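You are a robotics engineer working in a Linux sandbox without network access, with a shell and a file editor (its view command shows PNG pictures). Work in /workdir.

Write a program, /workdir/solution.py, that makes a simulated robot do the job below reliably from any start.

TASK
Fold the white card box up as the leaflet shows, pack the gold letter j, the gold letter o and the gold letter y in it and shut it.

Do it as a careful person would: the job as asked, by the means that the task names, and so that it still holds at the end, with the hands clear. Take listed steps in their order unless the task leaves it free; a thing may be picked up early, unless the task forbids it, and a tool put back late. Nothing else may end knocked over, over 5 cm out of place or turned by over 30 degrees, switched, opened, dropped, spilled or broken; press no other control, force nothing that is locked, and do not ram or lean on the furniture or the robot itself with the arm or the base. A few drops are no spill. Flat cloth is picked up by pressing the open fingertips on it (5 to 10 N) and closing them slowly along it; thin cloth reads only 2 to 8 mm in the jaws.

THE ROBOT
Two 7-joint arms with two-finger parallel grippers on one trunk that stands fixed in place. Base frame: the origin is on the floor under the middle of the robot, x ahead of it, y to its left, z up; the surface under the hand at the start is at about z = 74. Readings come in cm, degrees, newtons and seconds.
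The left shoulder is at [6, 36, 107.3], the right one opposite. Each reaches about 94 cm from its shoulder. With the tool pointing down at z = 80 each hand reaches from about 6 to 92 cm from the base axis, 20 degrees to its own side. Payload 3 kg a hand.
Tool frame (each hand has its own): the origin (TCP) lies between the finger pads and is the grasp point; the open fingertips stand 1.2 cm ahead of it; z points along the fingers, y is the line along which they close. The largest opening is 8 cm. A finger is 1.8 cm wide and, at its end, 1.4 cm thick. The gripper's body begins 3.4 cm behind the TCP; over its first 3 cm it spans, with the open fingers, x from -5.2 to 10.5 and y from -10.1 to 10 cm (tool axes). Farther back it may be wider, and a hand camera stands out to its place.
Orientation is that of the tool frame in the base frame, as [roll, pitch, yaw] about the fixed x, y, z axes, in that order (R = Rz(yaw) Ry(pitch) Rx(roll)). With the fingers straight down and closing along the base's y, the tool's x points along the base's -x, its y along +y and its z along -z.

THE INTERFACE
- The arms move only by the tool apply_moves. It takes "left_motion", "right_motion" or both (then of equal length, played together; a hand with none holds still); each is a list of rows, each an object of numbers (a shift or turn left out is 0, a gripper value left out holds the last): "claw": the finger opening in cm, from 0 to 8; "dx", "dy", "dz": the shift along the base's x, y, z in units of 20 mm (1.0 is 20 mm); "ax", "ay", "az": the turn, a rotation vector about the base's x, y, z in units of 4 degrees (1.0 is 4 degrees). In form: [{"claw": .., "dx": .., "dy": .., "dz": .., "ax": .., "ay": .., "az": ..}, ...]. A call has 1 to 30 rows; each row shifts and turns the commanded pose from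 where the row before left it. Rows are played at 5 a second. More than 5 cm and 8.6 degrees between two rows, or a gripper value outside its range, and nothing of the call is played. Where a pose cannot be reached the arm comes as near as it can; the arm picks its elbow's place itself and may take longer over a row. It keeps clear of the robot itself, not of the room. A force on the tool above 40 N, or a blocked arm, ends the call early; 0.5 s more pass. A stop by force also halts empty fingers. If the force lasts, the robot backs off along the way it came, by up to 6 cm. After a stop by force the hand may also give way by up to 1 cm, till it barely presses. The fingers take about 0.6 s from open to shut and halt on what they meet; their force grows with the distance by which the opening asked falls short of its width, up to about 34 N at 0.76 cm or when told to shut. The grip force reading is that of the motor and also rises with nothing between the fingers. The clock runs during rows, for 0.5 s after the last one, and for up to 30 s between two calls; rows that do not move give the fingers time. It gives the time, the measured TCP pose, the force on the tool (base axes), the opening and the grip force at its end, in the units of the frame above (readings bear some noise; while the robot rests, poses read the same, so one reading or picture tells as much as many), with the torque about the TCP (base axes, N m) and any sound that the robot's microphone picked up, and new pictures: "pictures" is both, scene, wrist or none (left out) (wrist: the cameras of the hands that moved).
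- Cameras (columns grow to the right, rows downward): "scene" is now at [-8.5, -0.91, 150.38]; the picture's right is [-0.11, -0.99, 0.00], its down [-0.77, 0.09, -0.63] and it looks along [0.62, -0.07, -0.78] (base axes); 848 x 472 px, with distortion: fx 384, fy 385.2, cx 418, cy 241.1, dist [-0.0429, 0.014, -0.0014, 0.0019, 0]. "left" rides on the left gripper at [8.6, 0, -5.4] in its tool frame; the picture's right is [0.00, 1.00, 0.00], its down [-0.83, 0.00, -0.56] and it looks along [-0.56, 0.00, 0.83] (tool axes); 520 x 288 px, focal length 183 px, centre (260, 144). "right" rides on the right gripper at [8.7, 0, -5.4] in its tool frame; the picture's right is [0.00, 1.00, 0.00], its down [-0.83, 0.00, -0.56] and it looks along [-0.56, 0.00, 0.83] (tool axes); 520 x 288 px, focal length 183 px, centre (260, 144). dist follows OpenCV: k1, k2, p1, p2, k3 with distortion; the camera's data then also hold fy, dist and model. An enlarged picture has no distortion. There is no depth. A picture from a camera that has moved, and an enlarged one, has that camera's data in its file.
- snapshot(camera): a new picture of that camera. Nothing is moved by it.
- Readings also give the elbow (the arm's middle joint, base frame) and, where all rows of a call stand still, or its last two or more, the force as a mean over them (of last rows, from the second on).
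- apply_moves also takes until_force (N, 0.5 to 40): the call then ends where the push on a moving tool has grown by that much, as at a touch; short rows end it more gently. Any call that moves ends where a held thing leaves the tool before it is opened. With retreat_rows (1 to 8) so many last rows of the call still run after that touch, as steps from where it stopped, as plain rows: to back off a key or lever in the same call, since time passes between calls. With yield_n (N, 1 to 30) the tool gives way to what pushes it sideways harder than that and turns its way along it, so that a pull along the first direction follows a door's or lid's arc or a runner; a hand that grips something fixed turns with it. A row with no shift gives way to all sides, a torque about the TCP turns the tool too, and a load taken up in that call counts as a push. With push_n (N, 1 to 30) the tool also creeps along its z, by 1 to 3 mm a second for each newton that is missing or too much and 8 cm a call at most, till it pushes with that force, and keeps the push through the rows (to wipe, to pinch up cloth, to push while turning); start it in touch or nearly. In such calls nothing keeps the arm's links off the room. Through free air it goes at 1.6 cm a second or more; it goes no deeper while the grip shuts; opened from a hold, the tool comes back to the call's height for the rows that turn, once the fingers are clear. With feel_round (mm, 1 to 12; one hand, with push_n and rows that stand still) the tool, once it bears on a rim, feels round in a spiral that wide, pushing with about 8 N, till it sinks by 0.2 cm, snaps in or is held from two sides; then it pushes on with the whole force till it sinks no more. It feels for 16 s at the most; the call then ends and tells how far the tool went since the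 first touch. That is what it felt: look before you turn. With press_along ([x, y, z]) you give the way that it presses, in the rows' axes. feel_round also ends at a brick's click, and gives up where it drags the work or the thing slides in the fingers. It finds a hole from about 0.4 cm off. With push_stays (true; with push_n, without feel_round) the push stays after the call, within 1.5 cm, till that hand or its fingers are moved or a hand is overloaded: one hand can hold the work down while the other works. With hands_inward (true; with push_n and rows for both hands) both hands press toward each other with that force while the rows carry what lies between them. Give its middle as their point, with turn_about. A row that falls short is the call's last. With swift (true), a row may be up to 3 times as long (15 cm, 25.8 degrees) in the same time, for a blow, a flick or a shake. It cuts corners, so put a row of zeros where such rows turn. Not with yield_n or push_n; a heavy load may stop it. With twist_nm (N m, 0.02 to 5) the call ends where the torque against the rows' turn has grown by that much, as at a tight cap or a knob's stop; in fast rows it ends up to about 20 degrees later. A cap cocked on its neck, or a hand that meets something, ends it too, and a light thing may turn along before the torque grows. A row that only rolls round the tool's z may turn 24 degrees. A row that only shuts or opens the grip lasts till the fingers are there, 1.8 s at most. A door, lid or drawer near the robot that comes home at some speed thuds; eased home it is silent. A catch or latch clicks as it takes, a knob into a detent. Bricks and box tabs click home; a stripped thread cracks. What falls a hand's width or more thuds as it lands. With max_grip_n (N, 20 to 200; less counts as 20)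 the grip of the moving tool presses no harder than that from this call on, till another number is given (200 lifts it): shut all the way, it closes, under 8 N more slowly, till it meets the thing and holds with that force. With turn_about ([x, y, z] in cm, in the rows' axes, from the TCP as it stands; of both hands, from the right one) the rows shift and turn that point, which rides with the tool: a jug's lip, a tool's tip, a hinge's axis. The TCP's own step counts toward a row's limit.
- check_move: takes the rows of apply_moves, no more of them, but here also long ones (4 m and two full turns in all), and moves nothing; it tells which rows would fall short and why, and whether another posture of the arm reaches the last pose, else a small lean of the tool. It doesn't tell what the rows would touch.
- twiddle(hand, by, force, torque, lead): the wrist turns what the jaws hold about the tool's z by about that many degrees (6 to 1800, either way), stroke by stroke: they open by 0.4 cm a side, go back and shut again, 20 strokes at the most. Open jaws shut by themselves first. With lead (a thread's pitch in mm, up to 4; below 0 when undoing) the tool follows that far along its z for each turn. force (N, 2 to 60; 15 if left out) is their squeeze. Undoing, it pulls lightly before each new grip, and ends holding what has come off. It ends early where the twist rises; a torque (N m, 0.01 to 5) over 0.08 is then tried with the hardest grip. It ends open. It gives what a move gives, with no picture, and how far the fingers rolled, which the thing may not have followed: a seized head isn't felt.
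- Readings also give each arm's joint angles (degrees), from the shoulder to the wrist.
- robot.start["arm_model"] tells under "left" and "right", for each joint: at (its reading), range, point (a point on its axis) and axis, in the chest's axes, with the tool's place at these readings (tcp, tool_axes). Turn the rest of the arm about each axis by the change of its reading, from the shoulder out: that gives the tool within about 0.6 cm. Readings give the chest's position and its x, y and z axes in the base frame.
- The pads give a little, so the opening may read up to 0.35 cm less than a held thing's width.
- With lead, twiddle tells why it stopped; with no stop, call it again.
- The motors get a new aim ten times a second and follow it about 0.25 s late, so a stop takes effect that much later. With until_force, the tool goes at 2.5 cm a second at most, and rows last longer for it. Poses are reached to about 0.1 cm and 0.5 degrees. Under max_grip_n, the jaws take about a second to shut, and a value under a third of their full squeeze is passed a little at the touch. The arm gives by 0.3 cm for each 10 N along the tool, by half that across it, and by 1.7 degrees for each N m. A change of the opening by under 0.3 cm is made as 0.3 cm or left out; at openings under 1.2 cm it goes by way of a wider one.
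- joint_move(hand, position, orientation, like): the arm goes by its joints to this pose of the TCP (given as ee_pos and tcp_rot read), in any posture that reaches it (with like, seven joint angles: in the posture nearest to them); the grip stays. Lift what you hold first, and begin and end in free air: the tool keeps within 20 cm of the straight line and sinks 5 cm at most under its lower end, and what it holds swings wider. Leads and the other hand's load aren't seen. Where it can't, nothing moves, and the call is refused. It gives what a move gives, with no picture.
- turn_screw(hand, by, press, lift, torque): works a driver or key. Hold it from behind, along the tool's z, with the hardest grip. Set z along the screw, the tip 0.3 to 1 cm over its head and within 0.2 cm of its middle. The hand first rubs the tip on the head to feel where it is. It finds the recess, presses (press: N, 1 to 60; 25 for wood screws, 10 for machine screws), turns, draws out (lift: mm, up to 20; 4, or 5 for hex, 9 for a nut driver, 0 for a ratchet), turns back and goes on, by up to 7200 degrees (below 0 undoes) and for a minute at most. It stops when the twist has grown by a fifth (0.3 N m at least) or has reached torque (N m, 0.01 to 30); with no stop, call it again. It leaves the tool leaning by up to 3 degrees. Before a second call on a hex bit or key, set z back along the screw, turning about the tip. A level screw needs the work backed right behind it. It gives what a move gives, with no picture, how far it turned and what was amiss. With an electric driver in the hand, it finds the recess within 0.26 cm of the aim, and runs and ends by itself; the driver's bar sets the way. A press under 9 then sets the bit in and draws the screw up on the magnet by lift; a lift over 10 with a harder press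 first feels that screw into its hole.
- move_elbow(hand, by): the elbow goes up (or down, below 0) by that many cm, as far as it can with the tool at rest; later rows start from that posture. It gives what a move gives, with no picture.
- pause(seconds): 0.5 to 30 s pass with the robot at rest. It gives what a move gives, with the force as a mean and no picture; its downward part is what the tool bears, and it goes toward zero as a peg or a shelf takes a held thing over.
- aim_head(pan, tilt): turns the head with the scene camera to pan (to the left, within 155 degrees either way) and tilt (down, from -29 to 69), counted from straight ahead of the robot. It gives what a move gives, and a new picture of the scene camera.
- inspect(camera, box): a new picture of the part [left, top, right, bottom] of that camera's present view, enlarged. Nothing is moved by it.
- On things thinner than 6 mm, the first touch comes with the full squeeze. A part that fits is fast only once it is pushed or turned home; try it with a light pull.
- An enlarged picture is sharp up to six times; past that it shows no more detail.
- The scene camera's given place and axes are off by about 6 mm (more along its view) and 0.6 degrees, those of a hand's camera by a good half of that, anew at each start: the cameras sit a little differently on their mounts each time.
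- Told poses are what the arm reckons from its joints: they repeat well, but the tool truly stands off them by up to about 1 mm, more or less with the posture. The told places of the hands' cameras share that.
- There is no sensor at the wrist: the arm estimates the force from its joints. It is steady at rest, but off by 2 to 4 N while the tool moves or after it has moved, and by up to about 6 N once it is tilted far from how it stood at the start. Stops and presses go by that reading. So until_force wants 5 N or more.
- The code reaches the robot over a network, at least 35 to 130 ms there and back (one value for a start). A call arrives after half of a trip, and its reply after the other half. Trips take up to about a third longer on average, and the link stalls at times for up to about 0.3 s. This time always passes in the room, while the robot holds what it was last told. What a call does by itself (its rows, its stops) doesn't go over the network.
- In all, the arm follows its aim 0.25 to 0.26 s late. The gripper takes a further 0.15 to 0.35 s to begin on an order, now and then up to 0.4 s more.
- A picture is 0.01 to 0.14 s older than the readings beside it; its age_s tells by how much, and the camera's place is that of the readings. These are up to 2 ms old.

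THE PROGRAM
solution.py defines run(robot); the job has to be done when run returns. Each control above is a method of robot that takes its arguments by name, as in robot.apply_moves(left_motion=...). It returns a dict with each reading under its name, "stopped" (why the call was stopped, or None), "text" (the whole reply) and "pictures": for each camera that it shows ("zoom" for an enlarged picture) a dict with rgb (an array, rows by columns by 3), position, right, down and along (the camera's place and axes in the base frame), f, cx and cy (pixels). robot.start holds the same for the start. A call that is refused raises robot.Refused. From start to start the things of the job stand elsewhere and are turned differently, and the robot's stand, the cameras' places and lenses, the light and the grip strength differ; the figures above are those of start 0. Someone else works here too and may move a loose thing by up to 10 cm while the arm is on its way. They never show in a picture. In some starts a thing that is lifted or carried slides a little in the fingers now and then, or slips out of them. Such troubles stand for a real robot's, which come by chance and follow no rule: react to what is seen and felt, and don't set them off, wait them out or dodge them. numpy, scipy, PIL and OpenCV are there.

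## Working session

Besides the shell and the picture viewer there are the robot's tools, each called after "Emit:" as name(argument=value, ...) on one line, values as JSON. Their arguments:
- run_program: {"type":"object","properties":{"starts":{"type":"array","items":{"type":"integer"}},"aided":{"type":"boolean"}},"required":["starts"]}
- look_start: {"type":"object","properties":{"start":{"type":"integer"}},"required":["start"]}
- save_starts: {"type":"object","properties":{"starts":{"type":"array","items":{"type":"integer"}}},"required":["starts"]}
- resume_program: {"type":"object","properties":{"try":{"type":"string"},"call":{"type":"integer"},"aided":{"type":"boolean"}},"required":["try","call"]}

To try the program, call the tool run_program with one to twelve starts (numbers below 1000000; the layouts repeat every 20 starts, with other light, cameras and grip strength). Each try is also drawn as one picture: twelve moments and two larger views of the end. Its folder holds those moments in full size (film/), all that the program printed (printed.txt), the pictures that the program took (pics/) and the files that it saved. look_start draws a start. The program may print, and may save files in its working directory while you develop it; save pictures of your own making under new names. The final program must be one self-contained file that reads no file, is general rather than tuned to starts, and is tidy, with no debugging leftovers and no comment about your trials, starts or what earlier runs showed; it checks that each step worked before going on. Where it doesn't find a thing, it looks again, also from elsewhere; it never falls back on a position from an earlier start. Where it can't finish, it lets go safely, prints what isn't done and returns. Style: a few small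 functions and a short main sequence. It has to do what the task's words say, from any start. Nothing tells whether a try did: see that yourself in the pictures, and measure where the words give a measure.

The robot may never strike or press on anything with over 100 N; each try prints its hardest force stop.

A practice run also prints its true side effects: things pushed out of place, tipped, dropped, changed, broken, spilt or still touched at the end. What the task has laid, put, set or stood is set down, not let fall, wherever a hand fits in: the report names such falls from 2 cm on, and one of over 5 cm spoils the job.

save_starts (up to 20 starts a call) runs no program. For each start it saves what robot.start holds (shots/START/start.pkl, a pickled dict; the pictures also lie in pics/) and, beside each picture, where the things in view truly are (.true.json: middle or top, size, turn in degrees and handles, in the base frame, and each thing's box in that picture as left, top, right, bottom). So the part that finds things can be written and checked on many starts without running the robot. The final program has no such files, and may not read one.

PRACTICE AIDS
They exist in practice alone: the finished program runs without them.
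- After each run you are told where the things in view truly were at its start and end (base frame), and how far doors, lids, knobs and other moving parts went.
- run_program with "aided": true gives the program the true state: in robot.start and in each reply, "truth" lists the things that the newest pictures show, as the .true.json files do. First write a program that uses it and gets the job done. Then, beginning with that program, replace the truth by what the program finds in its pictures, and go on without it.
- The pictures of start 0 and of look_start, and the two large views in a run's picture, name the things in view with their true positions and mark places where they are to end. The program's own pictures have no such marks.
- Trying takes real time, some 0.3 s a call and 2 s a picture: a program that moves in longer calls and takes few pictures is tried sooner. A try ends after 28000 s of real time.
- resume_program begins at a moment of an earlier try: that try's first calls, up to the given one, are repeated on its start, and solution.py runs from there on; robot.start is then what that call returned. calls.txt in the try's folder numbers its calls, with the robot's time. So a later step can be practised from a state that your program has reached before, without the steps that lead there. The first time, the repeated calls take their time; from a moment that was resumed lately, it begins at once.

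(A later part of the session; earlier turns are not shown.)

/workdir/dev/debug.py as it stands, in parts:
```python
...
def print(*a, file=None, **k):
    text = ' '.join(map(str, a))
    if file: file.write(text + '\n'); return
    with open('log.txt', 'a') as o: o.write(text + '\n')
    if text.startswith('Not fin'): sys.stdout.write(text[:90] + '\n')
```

Emit:
run_program(starts=[212,213,214,215,216,217,218,219])

```text
start 212: the program ran to its end; ended at 933 s after 384 calls; force stops 0; side effects: none; picture: runs/088_start212/film.png
truly, at the start (base frame, cm): white card box middle [43.1, -17.3, 75.3], turned -180.0 degrees; gold letter j middle [62.0, 9.6, 76.0], turned -70.0 degrees; white card box inside top [43.1, -17.5, 75.5], turned -180.0 degrees; gold letter o middle [52.8, 8.9, 76.0], turned -25.0 degrees; gold letter y middle [32.3, 12.4, 76.0], turned 42.0 degrees; box leaflet middle [69.6, -20.0, 88.5], turned -90.0 degrees; red t-shirt middle [66.0, 32.5, 77.6], its own corners (two of the hem, then the upper outer ends) [[65.6, 40.4, 74.5], [66.4, 33.2, 74.5], [56.2, 27.6, 74.5], [73.7, 38.0, 74.5]], the middle of its top edge [63.7, 24.1, 74.9], 20% lying open; shirt basket middle [65.1, 32.8, 78.0], turned -180.0 degrees; white card box left back ear middle [54.4, -28.1, 75.3], turned to 0.0 degrees (shut 90.0, open 0.0); white card box left lid wing middle [53.4, -38.8, 75.3], turned to 0.0 degrees (shut 90.0, open 0.0); white card box left front ear middle [54.4, -6.6, 75.3], turned to -0.0 degrees (shut 90.0, open 0.0); packing board middle [53.9, -20.0, 74.6], turned -90.0 degrees; white card box left side middle [54.4, -17.3, 75.3], turned to -0.0 degrees (shut 90.0, open 0.0); white card box inner wall middle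 [43.1, -0.6, 75.3], turned to -0.0 degrees (shut 90.0, open 0.0); white card box back wall middle [43.1, -28.1, 75.3], turned to -0.0 degrees (shut 90.0, open 0.0); white card box lid middle [43.1, -38.4, 75.3], turned to 0.0 degrees (shut 90.0, open 0.0)
truly, at the end (base frame, cm): white card box wall top middle [42.7, -13.2, 80.6], turned to 91.9 degrees (shut 90.0, open 0.0); white card box front wall middle [42.7, -12.9, 78.0], turned to 89.5 degrees (shut 90.0, open 0.0); white card box inner wall middle [42.7, -13.6, 78.0], turned to 87.3 degrees (shut 90.0, open 0.0); white card box lid flap middle [42.8, -14.1, 77.8], turned to 85.1 degrees (shut 90.0, open 0.0); white card box lid middle [43.2, -21.8, 80.3], turned to 94.7 degrees (shut 90.0, open 0.0); white card box left side middle [51.7, -20.6, 78.0], turned to 90.3 degrees (shut 90.0, open 0.0); white card box right side middle [34.5, -21.5, 78.0], turned to 89.7 degrees (shut 90.0, open 0.0); white card box back wall middle [43.6, -29.3, 78.0], turned to 87.8 degrees (shut 90.0, open 0.0); packing board middle [53.9, -20.1, 74.6], turned -90.0 degrees; box leaflet middle [69.6, -20.0, 88.5], turned -90.0 degrees
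truly, parts that move: white card box left back ear turns from 90 (shut) to 0 (open) degrees: 0 at the start, -23 to 153.9 on the way, 89.5 at the end; white card box left lid wing turns from 90 (shut) to 0 (open) degrees: 0 at the start, 0 to 156.7 on the way, 91 at the end; white card box left front ear turns from 90 (shut) to 0 (open) degrees: -0 at the start, -22.7 to 149.4 on the way, 89.6 at the end; white card box left side turns from 90 (shut) to 0 (open) degrees: -0 at the start, -0 to 146.2 on the way, 90.3 at the end; white card box inner wall turns from 90 (shut) to 0 (open) degrees: -0 at the start, -4.1 to 109.2 on the way, 87.3 at the end; white card box back wall turns from 90 (shut) to 0 (open) degrees: -0 at the start, -2.4 to 90.6 on the way, 87.8 at the end; white card box lid turns from 90 (shut) to 0 (open) degrees: 0 at the start, -2.9 to 94.7 on the way, 94.7 at the end; white card box right back ear turns from 90 (shut) to 0 (open) degrees: 0 at the start, -20.5 to 159.6 on the way, 89.5 at the end

start 213: the program ran to its end; ended at 900 s after 371 calls; force stops 0; side effects: none; picture: runs/088_start213/film.png
truly, at the start (base frame, cm): white card box middle [61.3, -21.1, 75.3], turned 177.0 degrees; gold letter j middle [77.6, 2.7, 76.0], turned -60.0 degrees; white card box inside top [61.2, -21.2, 75.5], turned 177.0 degrees; gold letter o middle [62.0, 2.2, 76.0], turned -30.0 degrees; gold letter y middle [49.9, 2.1, 76.0], turned 151.0 degrees; white card box right back ear middle [49.4, -31.2, 75.3], turned to 0.0 degrees (shut 90.0, open 0.0); white card box right side middle [50.0, -20.5, 75.3], turned to -0.0 degrees (shut 90.0, open 0.0); white card box right lid wing middle [49.9, -42.0, 75.3],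 turned to 0.0 degrees (shut 90.0, open 0.0); white card box back wall middle [60.7, -31.9, 75.3], turned to -0.0 degrees (shut 90.0, open 0.0); white card box lid middle [60.1, -42.2, 75.3], turned to 0.0 degrees (shut 90.0, open 0.0); white card box right front ear middle [50.5, -9.7, 75.3], turned to -0.0 degrees (shut 90.0, open 0.0); white card box front wall middle [61.8, -10.3, 75.3], turned to -0.0 degrees (shut 90.0, open 0.0); white card box left back ear middle [72.0, -32.4, 75.3], turned to 0.0 degrees (shut 90.0, open 0.0); white card box lid flap middle [59.6, -52.0, 75.3], turned to 0.0 degrees (shut 90.0, open 0.0); white card box wall top middle [62.0, -7.3, 75.3], turned to -0.0 degrees (shut 90.0, open 0.0); packing board middle [71.9, -24.3, 74.6], turned -93.0 degrees
truly, at the end (base frame, cm): white card box wall top middle [55.1, -10.4, 80.6], turned to 92.2 degrees (shut 90.0, open 0.0); white card box front wall middle [55.1, -10.0, 78.0], turned to 89.5 degrees (shut 90.0, open 0.0); white card box inner wall middle [55.1, -10.8, 78.0], turned to 87.0 degrees (shut 90.0, open 0.0); white card box lid flap middle [55.1, -11.2, 77.8], turned to 85.1 degrees (shut 90.0, open 0.0); white card box lid middle [54.9, -18.9, 80.3], turned to 94.7 degrees (shut 90.0, open 0.0); white card box right side middle [46.2, -18.0, 78.0], turned to 89.7 degrees (shut 90.0, open 0.0); white card box left side middle [63.5, -18.5, 78.0], turned to 89.7 degrees (shut 90.0, open 0.0); white card box back wall middle [54.6, -26.5, 78.0], turned to 87.8 degrees (shut 90.0, open 0.0); packing board middle [72.0, -24.4, 74.6], turned -93.0 degrees; box leaflet middle [87.6, -25.2, 88.5], turned -93.0 degrees
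truly, parts that move: white card box right back ear turns from 90 (shut) to 0 (open) degrees: 0 at the start, -18 to 158.7 on the way, 89.5 at the end; white card box right side turns from 90 (shut) to 0 (open) degrees: -0 at the start, -1.8 to 144.2 on the way, 89.7 at the end; white card box right lid wing turns from 90 (shut) to 0 (open) degrees: 0 at the start, 0 to 157.1 on the way, 91 at the end; white card box back wall turns from 90 (shut) to 0 (open) degrees: -0 at the start, -2.3 to 90.6 on the way, 87.8 at the end; white card box lid turns from 90 (shut) to 0 (open) degrees: 0 at the start, -2.8 to 94.7 on the way, 94.7 at the end; white card box right front ear turns from 90 (shut) to 0 (open) degrees: -0 at the start, -17.7 to 150.8 on the way, 89.6 at the end; white card box front wall turns from 90 (shut) to 0 (open) degrees: -0 at the start, -0.1 to 90.6 on the way, 89.5 at the end; white card box left back ear turns from 90 (shut) to 0 (open) degrees: 0 at the start, -19.6 to 156.9 on the way, 89.5 at the end

start 214: the program ran to its end; ended at 919 s after 381 calls; force stops 0; side effects: none; picture: runs/088_start214/film.png
truly, at the start (base frame, cm): white card box middle [52.7, -5.0, 75.3], turned 180.0 degrees; gold letter j middle [63.6, 19.4, 76.0], turned 2.0 degrees; white card box inside top [52.7, -5.2, 75.5], turned 180.0 degrees; gold letter o middle [48.3, 22.3, 76.0], turned -177.0 degrees; gold letter y middle [71.3, 24.2, 76.0], turned 177.0 degrees; box leaflet middle [79.2, -7.8, 88.5], turned -90.0 degrees; white card box left back ear middle [63.9, -15.8, 75.3], turned to 0.0 degrees (shut 90.0, open 0.0); white card box left lid wing middle [62.8, -26.5, 75.3], turned to 0.0 degrees (shut 90.0, open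 0.0); packing board middle [63.5, -7.8, 74.6], turned -90.0 degrees; white card box left side middle [64.0, -5.1, 75.3], turned to -0.0 degrees (shut 90.0, open 0.0); red t-shirt middle [76.0, 47.5, 77.6], its own corners (two of the hem, then the upper outer ends) [[75.6, 55.4, 74.5], [76.4, 48.2, 74.5], [66.2, 42.6, 74.5], [83.7, 53.0, 74.5]], the middle of its top edge [73.7, 39.1, 74.9], 20% lying open; white card box back wall middle [52.6, -15.9, 75.3], turned to -0.0 degrees (shut 90.0, open 0.0); shirt basket middle [75.1, 47.8, 78.0], turned -180.0 degrees; white card box lid middle [52.6, -26.2, 75.3], turned to 0.0 degrees (shut 90.0, open 0.0); white card box inner wall middle [52.8, 11.7, 75.3], turned to -0.0 degrees (shut 90.0, open 0.0); white card box left front ear middle [64.1, 5.7, 75.3], turned to -0.0 degrees (shut 90.0, open 0.0)
truly, at the end (base frame, cm): white card box wall top middle [50.9, 0.6, 80.6], turned to 91.1 degrees (shut 90.0, open 0.0); white card box front wall middle [50.9, 0.9, 78.0], turned to 89.5 degrees (shut 90.0, open 0.0); white card box inner wall middle [50.9, 0.2, 78.0], turned to 88.1 degrees (shut 90.0, open 0.0); white card box lid flap middle [50.9, -0.3, 77.8], turned to 85.1 degrees (shut 90.0, open 0.0); white card box lid middle [50.9, -8.0, 80.3], turned to 94.7 degrees (shut 90.0, open 0.0); white card box right lid wing middle [42.7, -7.7, 78.3], turned to 92.5 degrees (shut 90.0, open 0.0); white card box right side middle [42.2, -7.2, 78.0], turned to 89.7 degrees (shut 90.0, open 0.0); white card box left side middle [59.5, -7.3, 78.0], turned to 89.7 degrees (shut 90.0, open 0.0); white card box back wall middle [50.8, -15.5, 78.0], turned to 87.8 degrees (shut 90.0, open 0.0); packing board middle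 [63.5, -7.8, 74.6], turned -90.0 degrees; box leaflet middle [79.2, -7.9, 88.5], turned -90.0 degrees
truly, parts that move: white card box left back ear turns from 90 (shut) to 0 (open) degrees: 0 at the start, -17.9 to 153.7 on the way, 89.5 at the end; white card box left lid wing turns from 90 (shut) to 0 (open) degrees: 0 at the start, 0 to 152.8 on the way, 88.9 at the end; white card box left side turns from 90 (shut) to 0 (open) degrees: -0 at the start, -0 to 144.2 on the way, 89.7 at the end; white card box back wall turns from 90 (shut) to 0 (open) degrees: -0 at the start, -2.4 to 90.5 on the way, 87.8 at the end; white card box lid turns from 90 (shut) to 0 (open) degrees: 0 at the start, -2.9 to 94.7 on the way, 94.7 at the end; white card box inner wall turns from 90 (shut) to 0 (open) degrees: -0 at the start, -5.1 to 110 on the way, 88.1 at the end; white card box left front ear turns from 90 (shut) to 0 (open) degrees: -0 at the start, -17.6 to 146.5 on the way, 89.6 at the end; white card box lid flap turns from 90 (shut) to 0 (open) degrees: 0 at the start, -10.6 to 114.8 on the way, 85.1 at the end

start 215: the program ran to its end; ended at 960 s after 401 calls; force stops 1, the hardest at 40 N; side effects: none; picture: runs/088_start215/film.png
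truly, at the start (base frame, cm): white card box middle [47.0, -5.7, 75.3], turned 174.0 degrees; gold letter j middle [60.8, 18.8, 76.0], turned -147.0 degrees; white card box inside top [47.0, -5.9, 75.5], turned 174.0 degrees; gold letter o middle [49.7, 17.6, 76.0], turned -141.0 degrees; gold letter y middle [38.1, 22.5, 76.0], turned 47.0 degrees; red t-shirt middle [66.0, 42.5, 77.6], its own corners (two of the hem, then the upper outer ends) [[65.6, 50.4, 74.5], [66.4, 43.2, 74.5], [56.2, 37.6, 74.5], [73.7, 48.0, 74.5]], the middle of its top edge [63.7, 34.1, 74.9], 20% lying open; shirt basket middle [65.1, 42.8, 78.0], turned -180.0 degrees; white card box back wall middle [45.9, -16.5, 75.3], turned to -0.0 degrees (shut 90.0, open 0.0); white card box left side middle [58.3, -6.8, 75.3], turned to -0.0 degrees (shut 90.0, open 0.0); packing board middle [57.5, -9.4, 74.6], turned -96.0 degrees; white card box right side middle [35.7, -4.6, 75.3], turned to -0.0 degrees (shut 90.0, open 0.0); box leaflet middle [73.1, -10.9, 88.5], turned -96.0 degrees; white card box front wall middle [48.0, 5.1, 75.3], turned to -0.0 degrees (shut 90.0, open 0.0); white card box left back ear middle [57.2, -17.5, 75.3], turned to 0.0 degrees (shut 90.0, open 0.0); white card box right back ear middle [34.7, -15.3, 75.3], turned to 0.0 degrees (shut 90.0, open 0.0); white card box wall top middle [48.3, 8.1, 75.3], turned to -0.0 degrees (shut 90.0, open 0.0)
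truly, at the end (base frame, cm): white card box wall top middle [46.5, -0.4, 80.6], turned to 91.0 degrees (shut 90.0, open 0.0); white card box front wall middle [46.6, -0.1, 78.0], turned to 89.5 degrees (shut 90.0, open 0.0); white card box inner wall middle [46.5, -0.8, 78.0], turned to 88.2 degrees (shut 90.0, open 0.0); white card box lid middle [45.5, -8.9, 80.3], turned to 94.7 degrees (shut 90.0, open 0.0); white card box right lid wing middle [37.6, -7.7, 78.3], turned to 96.6 degrees (shut 90.0, open 0.0); white card box right side middle [37.0, -7.1, 78.0], turned to 89.7 degrees (shut 90.0, open 0.0); white card box left side middle [54.2, -9.2, 78.0], turned to 90.3 degrees (shut 90.0, open 0.0); white card box back wall middle [44.6, -16.4, 78.0], turned to 87.8 degrees (shut 90.0, open 0.0); packing board middle [57.5, -9.5, 74.6], turned -95.0 degrees; box leaflet middle [73.1, -11.0, 88.5], turned -95.0 degrees
truly, parts that move: white card box back wall turns from 90 (shut) to 0 (open) degrees: -0 at the start, -2.4 to 90.5 on the way, 87.8 at the end; white card box left side turns from 90 (shut) to 0 (open) degrees: -0 at the start, -0 to 145.1 on the way, 90.3 at the end; white card box right side turns from 90 (shut) to 0 (open) degrees: -0 at the start, -0.1 to 145.4 on the way, 89.7 at the end; white card box front wall turns from 90 (shut) to 0 (open) degrees: -0 at the start, -0.1 to 90.5 on the way, 89.5 at the end; white card box left back ear turns from 90 (shut) to 0 (open) degrees: 0 at the start, -20.1 to 157.6 on the way, 89.5 at the end; white card box right back ear turns from 90 (shut) to 0 (open) degrees: 0 at the start, -20.9 to 152.8 on the way, 89.5 at the end; white card box wall top turns from 90 (shut) to 0 (open) degrees: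 -0 at the start, -0.5 to 98 on the way, 91 at the end; white card box left lid wing turns from 90 (shut) to 0 (open) degrees: 0 at the start, 0 to 160.1 on the way, 93.1 at the end
While trying to crease wing: stopped in row 4 (right hand): the force on the tool passed its limit at 40 N (the readings are from after the stop); the commanded pose is now the measured one

start 216: the program ran to its end; ended at 915 s after 376 calls; force stops 0; side effects: none; picture: runs/088_start216/film.png
truly, at the start (base frame, cm): white card box middle [67.6, -10.0, 75.3], turned 180.0 degrees; gold letter j middle [79.8, 16.3, 76.0], turned -40.0 degrees; white card box inside top [67.6, -10.2, 75.5], turned 180.0 degrees; gold letter o middle [70.6, 13.9, 76.0], turned -45.0 degrees; gold letter y middle [54.7, 11.4, 76.0], turned -55.0 degrees; white card box right back ear middle [56.2, -20.7, 75.3], turned to 0.0 degrees (shut 90.0, open 0.0); white card box right lid wing middle [57.2, -31.4, 75.3], turned to 0.0 degrees (shut 90.0, open 0.0); white card box back wall middle [67.5, -20.8, 75.3], turned to -0.0 degrees (shut 90.0, open 0.0); white card box lid middle [67.5, -31.1, 75.3], turned to 0.0 degrees (shut 90.0, open 0.0); white card box right side middle [56.3, -9.9, 75.3], turned to -0.0 degrees (shut 90.0, open 0.0); white card box lid flap middle [67.4, -40.9, 75.3], turned to 0.0 degrees (shut 90.0, open 0.0); white card box inner wall middle [67.7, 6.8, 75.3], turned to -0.0 degrees (shut 90.0, open 0.0); white card box left lid wing middle [77.7, -31.5, 75.3], turned to 0.0 degrees (shut 90.0, open 0.0); white card box left back ear middle [78.8, -20.8, 75.3], turned to 0.0 degrees (shut 90.0, open 0.0); white card box wall top middle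 [67.7, 3.8, 75.3], turned to -0.0 degrees (shut 90.0, open 0.0); red t-shirt middle [86.0, 37.5, 77.6], its own corners (two of the hem, then the upper outer ends) [[85.6, 45.4, 74.5], [86.4, 38.2, 74.5], [76.2, 32.6, 74.5], [93.7, 43.0, 74.5]], the middle of its top edge [83.7, 29.1, 74.9], 20% lying open
truly, at the end (base frame, cm): white card box wall top middle [64.2, -1.8, 80.6], turned to 90.5 degrees (shut 90.0, open 0.0); white card box front wall middle [64.2, -1.5, 78.0], turned to 89.5 degrees (shut 90.0, open 0.0); white card box inner wall middle [64.1, -2.2, 78.0], turned to 88.7 degrees (shut 90.0, open 0.0); white card box lid middle [63.1, -10.3, 80.3], turned to 94.7 degrees (shut 90.0, open 0.0); white card box right side middle [54.6, -8.5, 78.0], turned to 89.7 degrees (shut 90.0, open 0.0); white card box left side middle [71.7, -10.7, 78.0], turned to 89.7 degrees (shut 90.0, open 0.0); white card box back wall middle [62.1, -17.8, 78.0], turned to 87.8 degrees (shut 90.0, open 0.0); packing board middle [78.5, -12.8, 74.6], turned -90.0 degrees; box leaflet middle [94.1, -12.9, 88.5], turned -90.0 degrees; red t-shirt middle [86.0, 37.5, 77.6], its own corners (two of the hem, then the upper outer ends) [[85.6, 45.4, 74.5], [86.4, 38.2, 74.5], [76.2, 32.6, 74.5], [93.7, 43.0, 74.5]], the middle of its top edge [83.7, 29.1, 74.9], 20% lying open
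truly, parts that move: white card box right back ear turns from 90 (shut) to 0 (open) degrees: 0 at the start, -16.1 to 155.2 on the way, 89.5 at the end; white card box right lid wing turns from 90 (shut) to 0 (open) degrees: 0 at the start, 0 to 155.1 on the way, 89.6 at the end; white card box back wall turns from 90 (shut) to 0 (open) degrees: -0 at the start, -2.1 to 90.6 on the way, 87.8 at the end; white card box lid turns from 90 (shut) to 0 (open) degrees: 0 at the start, -0.9 to 94.7 on the way, 94.7 at the end; white card box right side turns from 90 (shut) to 0 (open) degrees: -0 at the start, -1.4 to 143.5 on the way, 89.7 at the end; white card box lid flap turns from 90 (shut) to 0 (open) degrees: 0 at the start, -10 to 114.4 on the way, 85 at the end; white card box inner wall turns from 90 (shut) to 0 (open) degrees: -0 at the start, -3.1 to 108.3 on the way, 88.7 at the end; white card box left lid wing turns from 90 (shut) to 0 (open) degrees: 0 at the start, 0 to 155.6 on the way, 90 at the end

start 217: the program ran to its end; ended at 1062 s after 422 calls; force stops 0; side effects: none; picture: runs/088_start217/film.png
truly, at the start (base frame, cm): white card box middle [58.6, -14.7, 75.3], turned -179.0 degrees; gold letter j middle [76.6, 9.9, 76.0], turned 142.0 degrees; white card box inside top [58.6, -14.9, 75.5], turned -179.0 degrees; gold letter o middle [64.4, 10.3, 76.0], turned -59.0 degrees; gold letter y middle [54.2, 9.5, 76.0], turned 116.0 degrees; white card box back wall middle [58.8, -25.5, 75.3], turned to -0.0 degrees (shut 90.0, open 0.0); white card box right back ear middle [47.5, -25.7, 75.3], turned to 0.0 degrees (shut 90.0, open 0.0); white card box lid middle [59.1, -35.8, 75.3], turned to 0.0 degrees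 (shut 90.0, open 0.0); white card box right lid wing middle [48.9, -36.4, 75.3], turned to 0.0 degrees (shut 90.0, open 0.0); white card box right side middle [47.3, -15.0, 75.3], turned to -0.0 degrees (shut 90.0, open 0.0); white card box left back ear middle [70.1, -25.2, 75.3], turned to 0.0 degrees (shut 90.0, open 0.0); white card box inner wall middle [58.2, 2.0, 75.3], turned to -0.0 degrees (shut 90.0, open 0.0); white card box left lid wing middle [69.3, -35.9, 75.3], turned to 0.0 degrees (shut 90.0, open 0.0); packing board middle [69.5, -17.1, 74.6], turned -89.0 degrees; white card box lid flap middle [59.3, -45.7, 75.3], turned to 0.0 degrees (shut 90.0, open 0.0); white card box left side middle [69.9, -14.4, 75.3], turned to -0.0 degrees (shut 90.0, open 0.0)
truly, at the end (base frame, cm): white card box wall top middle [56.4, -8.1, 80.6], turned to 90.9 degrees (shut 90.0, open 0.0); white card box front wall middle [56.4, -7.8, 78.0], turned to 89.5 degrees (shut 90.0, open 0.0); white card box inner wall middle [56.5, -8.5, 78.0], turned to 88.4 degrees (shut 90.0, open 0.0); white card box lid flap middle [56.5, -8.9, 77.8], turned to 85.1 degrees (shut 90.0, open 0.0); white card box lid middle [57.1, -16.7, 80.3], turned to 94.7 degrees (shut 90.0, open 0.0); white card box right lid wing middle [48.9, -17.0, 78.3], turned to 90.2 degrees (shut 90.0, open 0.0); white card box left side middle [65.6, -15.3, 78.0], turned to 90.1 degrees (shut 90.0, open 0.0); white card box right side middle [48.4, -16.6, 78.0], turned to 89.7 degrees (shut 90.0, open 0.0); white card box back wall middle [57.6, -24.2, 78.0], turned to 87.8 degrees (shut 90.0, open 0.0); packing board middle [69.5, -17.2, 74.6], turned -89.0 degrees; box leaflet middle [85.2,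 -16.8, 88.5], turned -89.0 degrees
truly, parts that move: white card box back wall turns from 90 (shut) to 0 (open) degrees: -0 at the start, -2.4 to 90.6 on the way, 87.8 at the end; white card box right back ear turns from 90 (shut) to 0 (open) degrees: 0 at the start, -16.4 to 157.3 on the way, 89.5 at the end; white card box lid turns from 90 (shut) to 0 (open) degrees: 0 at the start, -1.1 to 94.7 on the way, 94.7 at the end; white card box right lid wing turns from 90 (shut) to 0 (open) degrees: 0 at the start, 0 to 156.1 on the way, 90.2 at the end; white card box right side turns from 90 (shut) to 0 (open) degrees: -0 at the start, -1.9 to 143.6 on the way, 89.7 at the end; white card box left back ear turns from 90 (shut) to 0 (open) degrees: 0 at the start, -20.9 to 155.3 on the way, 89.5 at the end; white card box inner wall turns from 90 (shut) to 0 (open) degrees: -0 at the start, -4 to 103.8 on the way, 88.4 at the end; white card box left lid wing turns from 90 (shut) to 0 (open) degrees: 0 at the start, 0 to 156.6 on the way, 90.7 at the end
While packing the letter j: it slipped out of the fingers
While packing the letter j: the hand met something on its way down
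While packing the letter j: the hand met something on its way down
While packing the letter j: the hand met something on its way down
While packing the letter j: the hand met something on its way down
While packing the letter j: it slipped out of the fingers

start 218: the program ran to its end; ended at 907 s after 374 calls; force stops 0; side effects: none; picture: runs/088_start218/film.png
truly, at the start (base frame, cm): white card box middle [48.3, -16.4, 75.3], turned -177.0 degrees; gold letter j middle [67.4, 15.5, 76.0], turned 178.0 degrees; white card box inside top [48.3, -16.6, 75.5], turned -177.0 degrees; gold letter o middle [59.4, 8.5, 76.0], turned 80.0 degrees; gold letter y middle [36.2, 3.8, 76.0], turned -52.0 degrees; white card box back wall middle [48.8, -27.2, 75.3], turned to -0.0 degrees (shut 90.0, open 0.0); white card box left back ear middle [60.1, -26.5, 75.3], turned to 0.0 degrees (shut 90.0, open 0.0); white card box lid middle [49.4, -37.5, 75.3], turned to 0.0 degrees (shut 90.0, open 0.0); white card box right back ear middle [37.5, -27.8, 75.3], turned to 0.0 degrees (shut 90.0, open 0.0); white card box left lid wing middle [59.6, -37.3, 75.3], turned to 0.0 degrees (shut 90.0, open 0.0); white card box left side middle [59.6, -15.8, 75.3], turned to -0.0 degrees (shut 90.0, open 0.0); white card box right lid wing middle [39.2, -38.4, 75.3], turned to 0.0 degrees (shut 90.0, open 0.0); white card box right side middle [37.0, -17.0, 75.3], turned to 0.0 degrees (shut 90.0, open 0.0); packing board middle [60.3, -14.1, 74.6], turned -88.0 degrees; white card box lid flap middle [49.9, -47.3, 75.3], turned to 0.0 degrees (shut 90.0, open 0.0); box leaflet middle [75.9, -13.4, 88.5], turned -88.0 degrees
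truly, at the end (base frame, cm): white card box wall top middle [48.5, -10.0, 80.6], turned to 91.9 degrees (shut 90.0, open 0.0); white card box front wall middle [48.5, -9.7, 78.0], turned to 89.5 degrees (shut 90.0, open 0.0); white card box inner wall middle [48.6, -10.4, 78.0], turned to 87.4 degrees (shut 90.0, open 0.0); white card box lid flap middle [48.6, -10.8, 77.8], turned to 85.0 degrees (shut 90.0, open 0.0); white card box lid middle [49.5, -18.5, 80.3], turned to 94.7 degrees (shut 90.0, open 0.0); white card box left side middle [58.0, -16.8, 78.0], turned to 89.7 degrees (shut 90.0, open 0.0); white card box right lid wing middle [41.4, -19.2, 78.3], turned to 92.0 degrees (shut 90.0, open 0.0); white card box right side middle [40.8, -18.8, 78.0], turned to 89.7 degrees (shut 90.0, open 0.0); white card box back wall middle [50.4, -26.0, 78.0], turned to 87.8 degrees (shut 90.0, open 0.0); packing board middle [60.3, -14.1, 74.6], turned -88.0 degrees; box leaflet middle [76.0, -13.4, 88.5], turned -88.0 degrees
truly, parts that move: white card box back wall turns from 90 (shut) to 0 (open) degrees: -0 at the start, -0.2 to 90.5 on the way, 87.8 at the end; white card box left back ear turns from 90 (shut) to 0 (open) degrees: 0 at the start, -14.3 to 156.8 on the way, 89.5 at the end; white card box lid turns from 90 (shut) to 0 (open) degrees: 0 at the start, -1.1 to 94.7 on the way, 94.7 at the end; white card box right back ear turns from 90 (shut) to 0 (open) degrees: 0 at the start, -19.2 to 156.2 on the way, 89.5 at the end; white card box left lid wing turns from 90 (shut) to 0 (open) degrees: 0 at the start, 0 to 153.8 on the way, 89.2 at the end; white card box left side turns from 90 (shut) to 0 (open) degrees: -0 at the start, -0 to 142.9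 on the way, 89.7 at the end; white card box right lid wing turns from 90 (shut) to 0 (open) degrees: 0 at the start, 0 to 158.5 on the way, 92 at the end; white card box right side turns from 90 (shut) to 0 (open) degrees: 0 at the start, -0.2 to 144.7 on the way, 89.7 at the end

start 219: the program ran to its end; ended at 956 s after 389 calls; force stops 0; side effects: none; picture: runs/088_start219/film.png
truly, at the start (base frame, cm): white card box middle [56.1, -10.0, 75.3], turned -177.0 degrees; gold letter j middle [68.1, 19.1, 76.0], turned 115.0 degrees; white card box inside top [56.1, -10.1, 75.5], turned -177.0 degrees; gold letter o middle [56.8, 18.8, 76.0], turned 25.0 degrees; gold letter y middle [48.4, 17.6, 76.0], turned -143.0 degrees; box leaflet middle [82.7, -11.1, 88.5], turned -87.0 degrees; white card box left side middle [67.4, -9.3, 75.3], turned to -0.0 degrees (shut 90.0, open 0.0); white card box left back ear middle [68.1, -20.0, 75.3], turned to 0.0 degrees (shut 90.0, open 0.0); packing board middle [67.1, -12.0, 74.6], turned -87.0 degrees; white card box back wall middle [56.8, -20.8, 75.3], turned to -0.0 degrees (shut 90.0, open 0.0); white card box left front ear middle [66.8, 1.4, 75.3], turned to -0.0 degrees (shut 90.0, open 0.0); white card box left lid wing middle [67.6, -30.8, 75.3], turned to 0.0 degrees (shut 90.0, open 0.0); white card box front wall middle [55.5, 0.8, 75.3], turned to -0.0 degrees (shut 90.0, open 0.0); white card box lid middle [57.4, -31.1, 75.3], turned to 0.0 degrees (shut 90.0, open 0.0); white card box inner wall middle [55.1, 6.8, 75.3], turned to -0.0 degrees (shut 90.0, open 0.0); white card box wall top middle [55.3, 3.8, 75.3], turned to -0.0 degrees (shut 90.0, open 0.0)
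truly, at the end (base frame, cm): white card box wall top middle [51.3, -2.8, 80.6], turned to 91.5 degrees (shut 90.0, open 0.0); white card box front wall middle [51.3, -2.5, 78.0], turned to 89.5 degrees (shut 90.0, open 0.0); white card box inner wall middle [51.4, -3.2, 78.0], turned to 87.7 degrees (shut 90.0, open 0.0); white card box lid flap middle [51.4, -3.6, 77.8], turned to 85.1 degrees (shut 90.0, open 0.0); white card box lid middle [52.5, -11.3, 80.3], turned to 94.7 degrees (shut 90.0, open 0.0); white card box left side middle [61.0, -9.4, 78.0], turned to 89.9 degrees (shut 90.0, open 0.0); white card box right side middle [43.8, -11.7, 78.0], turned to 89.7 degrees (shut 90.0, open 0.0); white card box back wall middle [53.5, -18.7, 78.0], turned to 87.8 degrees (shut 90.0, open 0.0); packing board middle [67.1, -12.1, 74.6], turned -87.0 degrees; box leaflet middle [82.8, -11.1, 88.5], turned -87.0 degrees
truly, parts that move: white card box left side turns from 90 (shut) to 0 (open) degrees: -0 at the start, -0.1 to 144.8 on the way, 89.9 at the end; white card box left back ear turns from 90 (shut) to 0 (open) degrees: 0 at the start, -19.3 to 155.6 on the way, 89.5 at the end; white card box back wall turns from 90 (shut) to 0 (open) degrees: -0 at the start, -2.3 to 90.6 on the way, 87.8 at the end; white card box left front ear turns from 90 (shut) to 0 (open) degrees: -0 at the start, -19 to 148.3 on the way, 89.6 at the end; white card box left lid wing turns from 90 (shut) to 0 (open) degrees: 0 at the start, 0 to 161.9 on the way, 94.2 at the end; white card box front wall turns from 90 (shut) to 0 (open) degrees: -0 at the start, -0.1 to 90.6 on the way, 89.5 at the end; white card box lid turns from 90 (shut) to 0 (open) degrees: 0 at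 the start, -2.9 to 94.7 on the way, 94.7 at the end; white card box inner wall turns from 90 (shut) to 0 (open) degrees: -0 at the start, -4.9 to 109.2 on the way, 87.7 at the end
```

```bash
cd /workdir && cat dev/ends.py && python3 dev/ends.py 088 && for d in runs/088_start*; do echo "== $d"; cat $d/printed.txt; done; ls runs/088_start217 runs/088_start217/pics | head -150
```

```text
# ends.py RUN: per start, the left wrist's view just before shutting and at the end
import sys,glob,re
from PIL import Image,ImageDraw
runs=sorted(glob.glob(f'/workdir/runs/{sys.argv[1]}_*'))
W=Image.new('RGB',(4*400,((len(runs)+3)//4)*230))
for i,d in enumerate(runs):
    n=lambda f:int(re.findall(r'(\d+)_\w+\.png',f)[0])
    L=sorted(glob.glob(d+'/pics/*_left.png'),key=n); R={n(f) for f in glob.glob(d+'/pics/*_right.png')}
    single=max(n(f) for f in L if n(f) not in R)
    before=[f for f in L if n(f)>single]; before=[f for f in before if n(f)<single+8][-1]
    for k,f in enumerate((before,L[-1])):
        W.paste(Image.open(f).crop((160,58,360,288)),((i%4)*400+200*k,(i//4)*230))
    ImageDraw.Draw(W).text(((i%4)*400+3,(i//4)*230+3),d[-3:],fill=(255,0,0))
W.save('/tmp/m.png')
== runs/088_start212
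== runs/088_start213
== runs/088_start214
== runs/088_start215
While trying to crease wing: stopped in row 4 (right hand): the force on the tool passed its limit at 40 N (the readings are from after the stop); the commanded pose is now the measured one
== runs/088_start216
== runs/088_start217
While packing the letter j: it slipped out of the fingers
While packing the letter j: the hand met something on its way down
While packing the letter j: the hand met something on its way down
While packing the letter j: the hand met something on its way down
While packing the letter j: the hand met something on its way down
While packing the letter j: it slipped out of the fingers
== runs/088_start218
== runs/088_start219
runs/088_start217:
calls.txt
film
film.png
pics
printed.txt
solution.py

runs/088_start217/pics:
000_left.json
000_left.png
000_right.json
000_right.png
000_scene.json
000_scene.png
004_scene.json
004_scene.png
011_scene.json
011_scene.png
012_left.json
012_left.png
012_right.json
012_right.png
013_left.json
013_left.png
013_right.json
013_right.png
015_left.json
015_left.png
015_right.json
015_right.png
023_left.json
023_left.png
023_right.json
023_right.png
041_left.json
041_left.png
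041_right.json
041_right.png
061_left.json
061_left.png
061_right.json
061_right.png
076_left.json
076_left.png
076_right.json
076_right.png
090_left.json
090_left.png
090_right.json
090_right.png
105_left.json
105_left.png
105_right.json
105_right.png
119_left.json
119_left.png
119_right.json
119_right.png
133_left.json
133_left.png
133_right.json
133_right.png
147_left.json
147_left.png
147_right.json
147_right.png
148_left.json
148_left.png
165_left.json
165_left.png
165_right.json
165_right.png
180_left.json
180_left.png
180_right.json
180_right.png
210_left.json
210_left.png
210_right.json
210_right.png
229_left.json
229_left.png
229_right.json
229_right.png
243_left.json
243_left.png
243_right.json
243_right.png
257_left.json
257_left.png
257_right.json
257_right.png
261_left.json
261_left.png
261_right.json
261_right.png
276_left.json
276_left.png
276_right.json
276_right.png
293_left.json
293_left.png
293_right.json
293_right.png
310_left.json
310_left.png
310_right.json
310_right.png
331_left.json
331_left.png
331_right.json
331_right.png
346_left.json
346_left.png
346_right.json
346_right.png
347_left.json
347_left.png
349_left.json
349_left.png
358_left.json
358_left.png
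358_right.json
358_right.png
359_left.json
359_left.png
360_left.json
360_left.png
361_left.json
361_left.png
363_left.json
363_left.png
368_left.json
368_left.png
368_right.json
368_right.png
369_left.json
369_left.png
370_left.json
370_left.png
371_left.json
371_left.png
372_left.json
372_left.png
377_left.json
377_left.png
377_right.json
377_right.png
379_left.json
```

View /tmp/m.png

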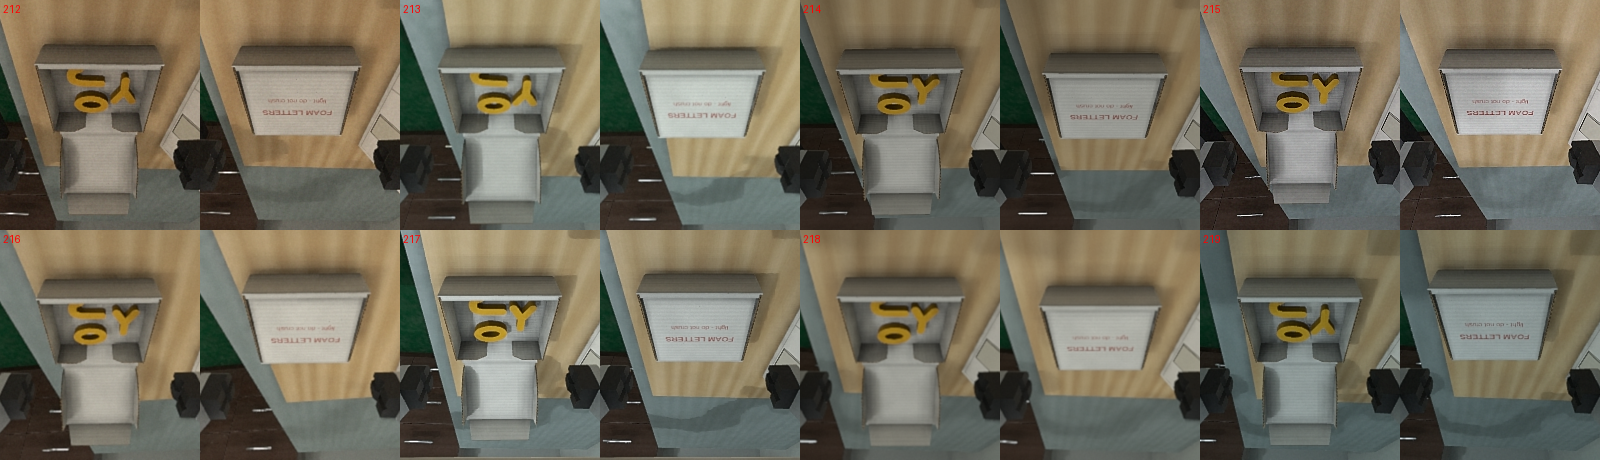

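```bash
cd /workdir && sed -n '340,400p' runs/088_start217/calls.txt | cut -c1-220; grep -n "met something" -B40 -A40 solution.py | sed -n 1,140p
```

```text
340 825.4 s apply_moves
341 828.0 s apply_moves
342 832.4 s apply_moves
343 836.9 s apply_moves
344 838.2 s apply_moves
345 839.4 s apply_moves
346 840.1 s apply_moves
347 842.7 s apply_moves
348 846.4 s apply_moves
349 850.6 s apply_moves
350 853.2 s apply_moves
351 860.0 s apply_moves
352 864.6 s apply_moves
353 867.3 s apply_moves
354 870.2 s apply_moves
355 873.8 s apply_moves
356 878.7 s apply_moves
357 880.1 s apply_moves
358 880.8 s apply_moves
359 881.6 s apply_moves
360 883.5 s apply_moves
361 887.0 s apply_moves
362 891.2 s apply_moves
363 894.0 s apply_moves
364 897.9 s apply_moves
365 902.8 s apply_moves
366 904.9 s apply_moves
367 907.3 s apply_moves
368 909.0 s apply_moves
369 914.0 s apply_moves
370 914.9 s apply_moves
371 916.5 s apply_moves
372 917.9 s apply_moves
373 919.2 s apply_moves
374 922.5 s apply_moves
375 926.9 s apply_moves
376 931.0 s apply_moves
377 935.4 s apply_moves
378 938.3 s apply_moves
379 941.0 s apply_moves
380 944.9 s apply_moves
381 950.2 s apply_moves
382 951.2 s apply_moves
383 953.0 s apply_moves
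384 954.5 s apply_moves
385 955.7 s apply_moves
386 959.1 s apply_moves
387 963.2 s apply_moves
388 966.8 s apply_moves
389 971.5 s apply_moves
390 976.5 s apply_moves
391 978.2 s apply_moves
392 982.4 s apply_moves
393 983.3 s apply_moves
394 984.9 s apply_moves
395 986.2 s apply_moves
396 987.4 s apply_moves
397 991.1 s apply_moves
398 993.4 s apply_moves
399 995.8 s apply_moves
400 996.7 s apply_moves
1103-
1104-def picture_from(bench, *way):
1105-    """The left hand's view at the end of a way."""
1106-    bench.left.go(*way, hold=2, pictures='wrist')
1107-    return bench.left_view()
1108-
1109-
1110-def overlook(bench, u, v, height, lean):
1111-    pose = Pose(np.array([u, v, height]), facing(-90, 0, lean), 8)
1112-    return picture_from(bench, halfway([u / 2, v, 20], bench.left.pose(), pose), pose)
1113-
1114-
1115-def seek_letter(bench, name, lookouts):
1116-    """Looks down from one place after another; returns the letter's spot and the view that shows it."""
1117-    for lookout in lookouts:
1118-        view = overlook(bench, *lookout)
1119-        spot = find_letter(bench, view, name)
1120-        if spot:
1121-            return spot, view
1122-    raise Trouble(f'the letter {name} is nowhere to be seen')
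1123-
1124-
1125-def holds_letter(hand):
1126-    return hand.reading('grasp_force') > 2
1127-
1128-
1129-def pick_letter(bench, name, spot, grasp, flip):
1130-    """Grips a letter lightly after a second look from close by; returns the hand's pose and the letter's spot."""
1131-    hand = bench.left
1132-    hover = grasp_pose(spot, grasp, flip, 9).opened(8)
1133-    view = picture_from(bench, halfway([0, 20, 18], hand.pose(), hover),
1134-                        hover._replace(at=np.array([min(hover.at[0], 3), hover.at[1], 14])), leaning(bench, hover))
1135-    seen = find_letter(bench, view, name)
1136-    if not seen or np.hypot(seen[0] - spot[0], seen[1] - spot[1]) > 1.5:
1137-        raise Trouble('it is not where it was')
1138-    upright = min((grasp_pose(seen, grasp, flip, PICKING_HEIGHT) for flip in (0, 180)),
1139-                  key=lambda pose: abs(hand_yaw(pose) - hand_yaw(hover)))
1140-    pose = leaning(bench, upright)
1141-    hand.go(pose.up(4), pose, step=0.5, until_force=8)
1142-    if hand.pose().at[2] > pose.at[2] + 0.4:
1143:        raise Trouble('the hand met something on its way down')
1144-    hand.go(pose.opened(max(SQUEEZED * grasp[3] - 0.15, 1.05)), hold=10, max_grip_n=20)
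1145-    if not holds_letter(hand):
1146-        raise Trouble('the fingers missed it')
1147-    return upright.opened(None), seen
1148-
1149-
1150-def carry_letter(bench, name, held, spot):
1151-    """Carries a letter low over the board, lifts it over the front wall and brings it to its place."""
1152-    hand = bench.left
1153-    u, v, yaw = LETTERS[name].slot
1154-    moved = held.moved([u - spot[0], v - spot[1], LAYING_HEIGHT - PICKING_HEIGHT])
1155-    options = [moved.turned(turn(Z, yaw + flip - spot[2]), np.array([u, v, 0])) for flip in (0, 180)]
1156-    place = options[0] if -215 < hand_yaw(options[0]) < 10 else options[1]
1157-    low = held.up(2.3)
1158-    gate = low._replace(at=np.array([0, 16, low.at[2]]))
1159-    way, slips = [leaning(bench, low), low.moved(min(3 - low.at[0], 0) * X), gate], bench.slips
1160-    hand.go(*way, step=2, hold=1)
1161-    if bench.slips > slips:
1162-        hand.go(*reversed(way), step=2)
1163-        raise Trouble('it slid in the fingers')
1164-    hand.go(gate.up(4.5), halfway([0, 11, gate.at[2] + 4.5], held, place), place.up(6.3), step=2, hold=1)
1165-    if not holds_letter(hand):
1166-        raise Trouble('it slipped out of the fingers')
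1167-    hand.go(place.up(2))
1168-
1169-
1170-def set_down(hand):
1171-    """Lowers a letter that the fingers hold until it lies, then opens them a little and rises."""
1172-    pose = hand.pose()
1173-    if holds_letter(hand):
1174-        hand.go(pose.up(LAYING_HEIGHT + FINGER_END - pose.at[2]), step=0.5, until_force=8)
1175-    hand.go(hand.pose().opened(min(hand.reading('finger_gap') / SQUEEZED + 0.8, 8)), hold=3)
1176-    hand.rise(11)
1177-
1178-
1179-def pack(bench, name):
1180-    """Puts a letter in the box, and tries again until the camera sees it lie there."""
1181-    tried = []
1182-    for _ in range(2 * TRIES):
1183-        spot, view = seek_letter(bench, name, OVER_BOARD)
```

```bash
cd /workdir && python3 - <<'E'
import glob,re
from PIL import Image,ImageDraw
d='runs/088_start217/pics'
n=lambda f:int(re.findall(r'(\d+)_\w+\.png',f)[0])
L=[f for f in sorted(glob.glob(d+'/*_left.png'),key=n) if 346<=n(f)<=392]
print([n(f) for f in L])
W=Image.new('RGB',(5*312,((len(L)+4)//5)*173))
for i,f in enumerate(L):
    W.paste(Image.open(f).resize((312,173)),((i%5)*312,(i//5)*173))
    ImageDraw.Draw(W).text(((i%5)*312+3,(i//5)*173+3),str(n(f)),fill=(255,0,0))
W.save('/tmp/m217.png')
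E
```

```text
[346, 347, 349, 358, 359, 360, 361, 363, 368, 369, 370, 371, 372, 377, 379, 380, 381, 382, 387, 388, 389, 390, 391]
```

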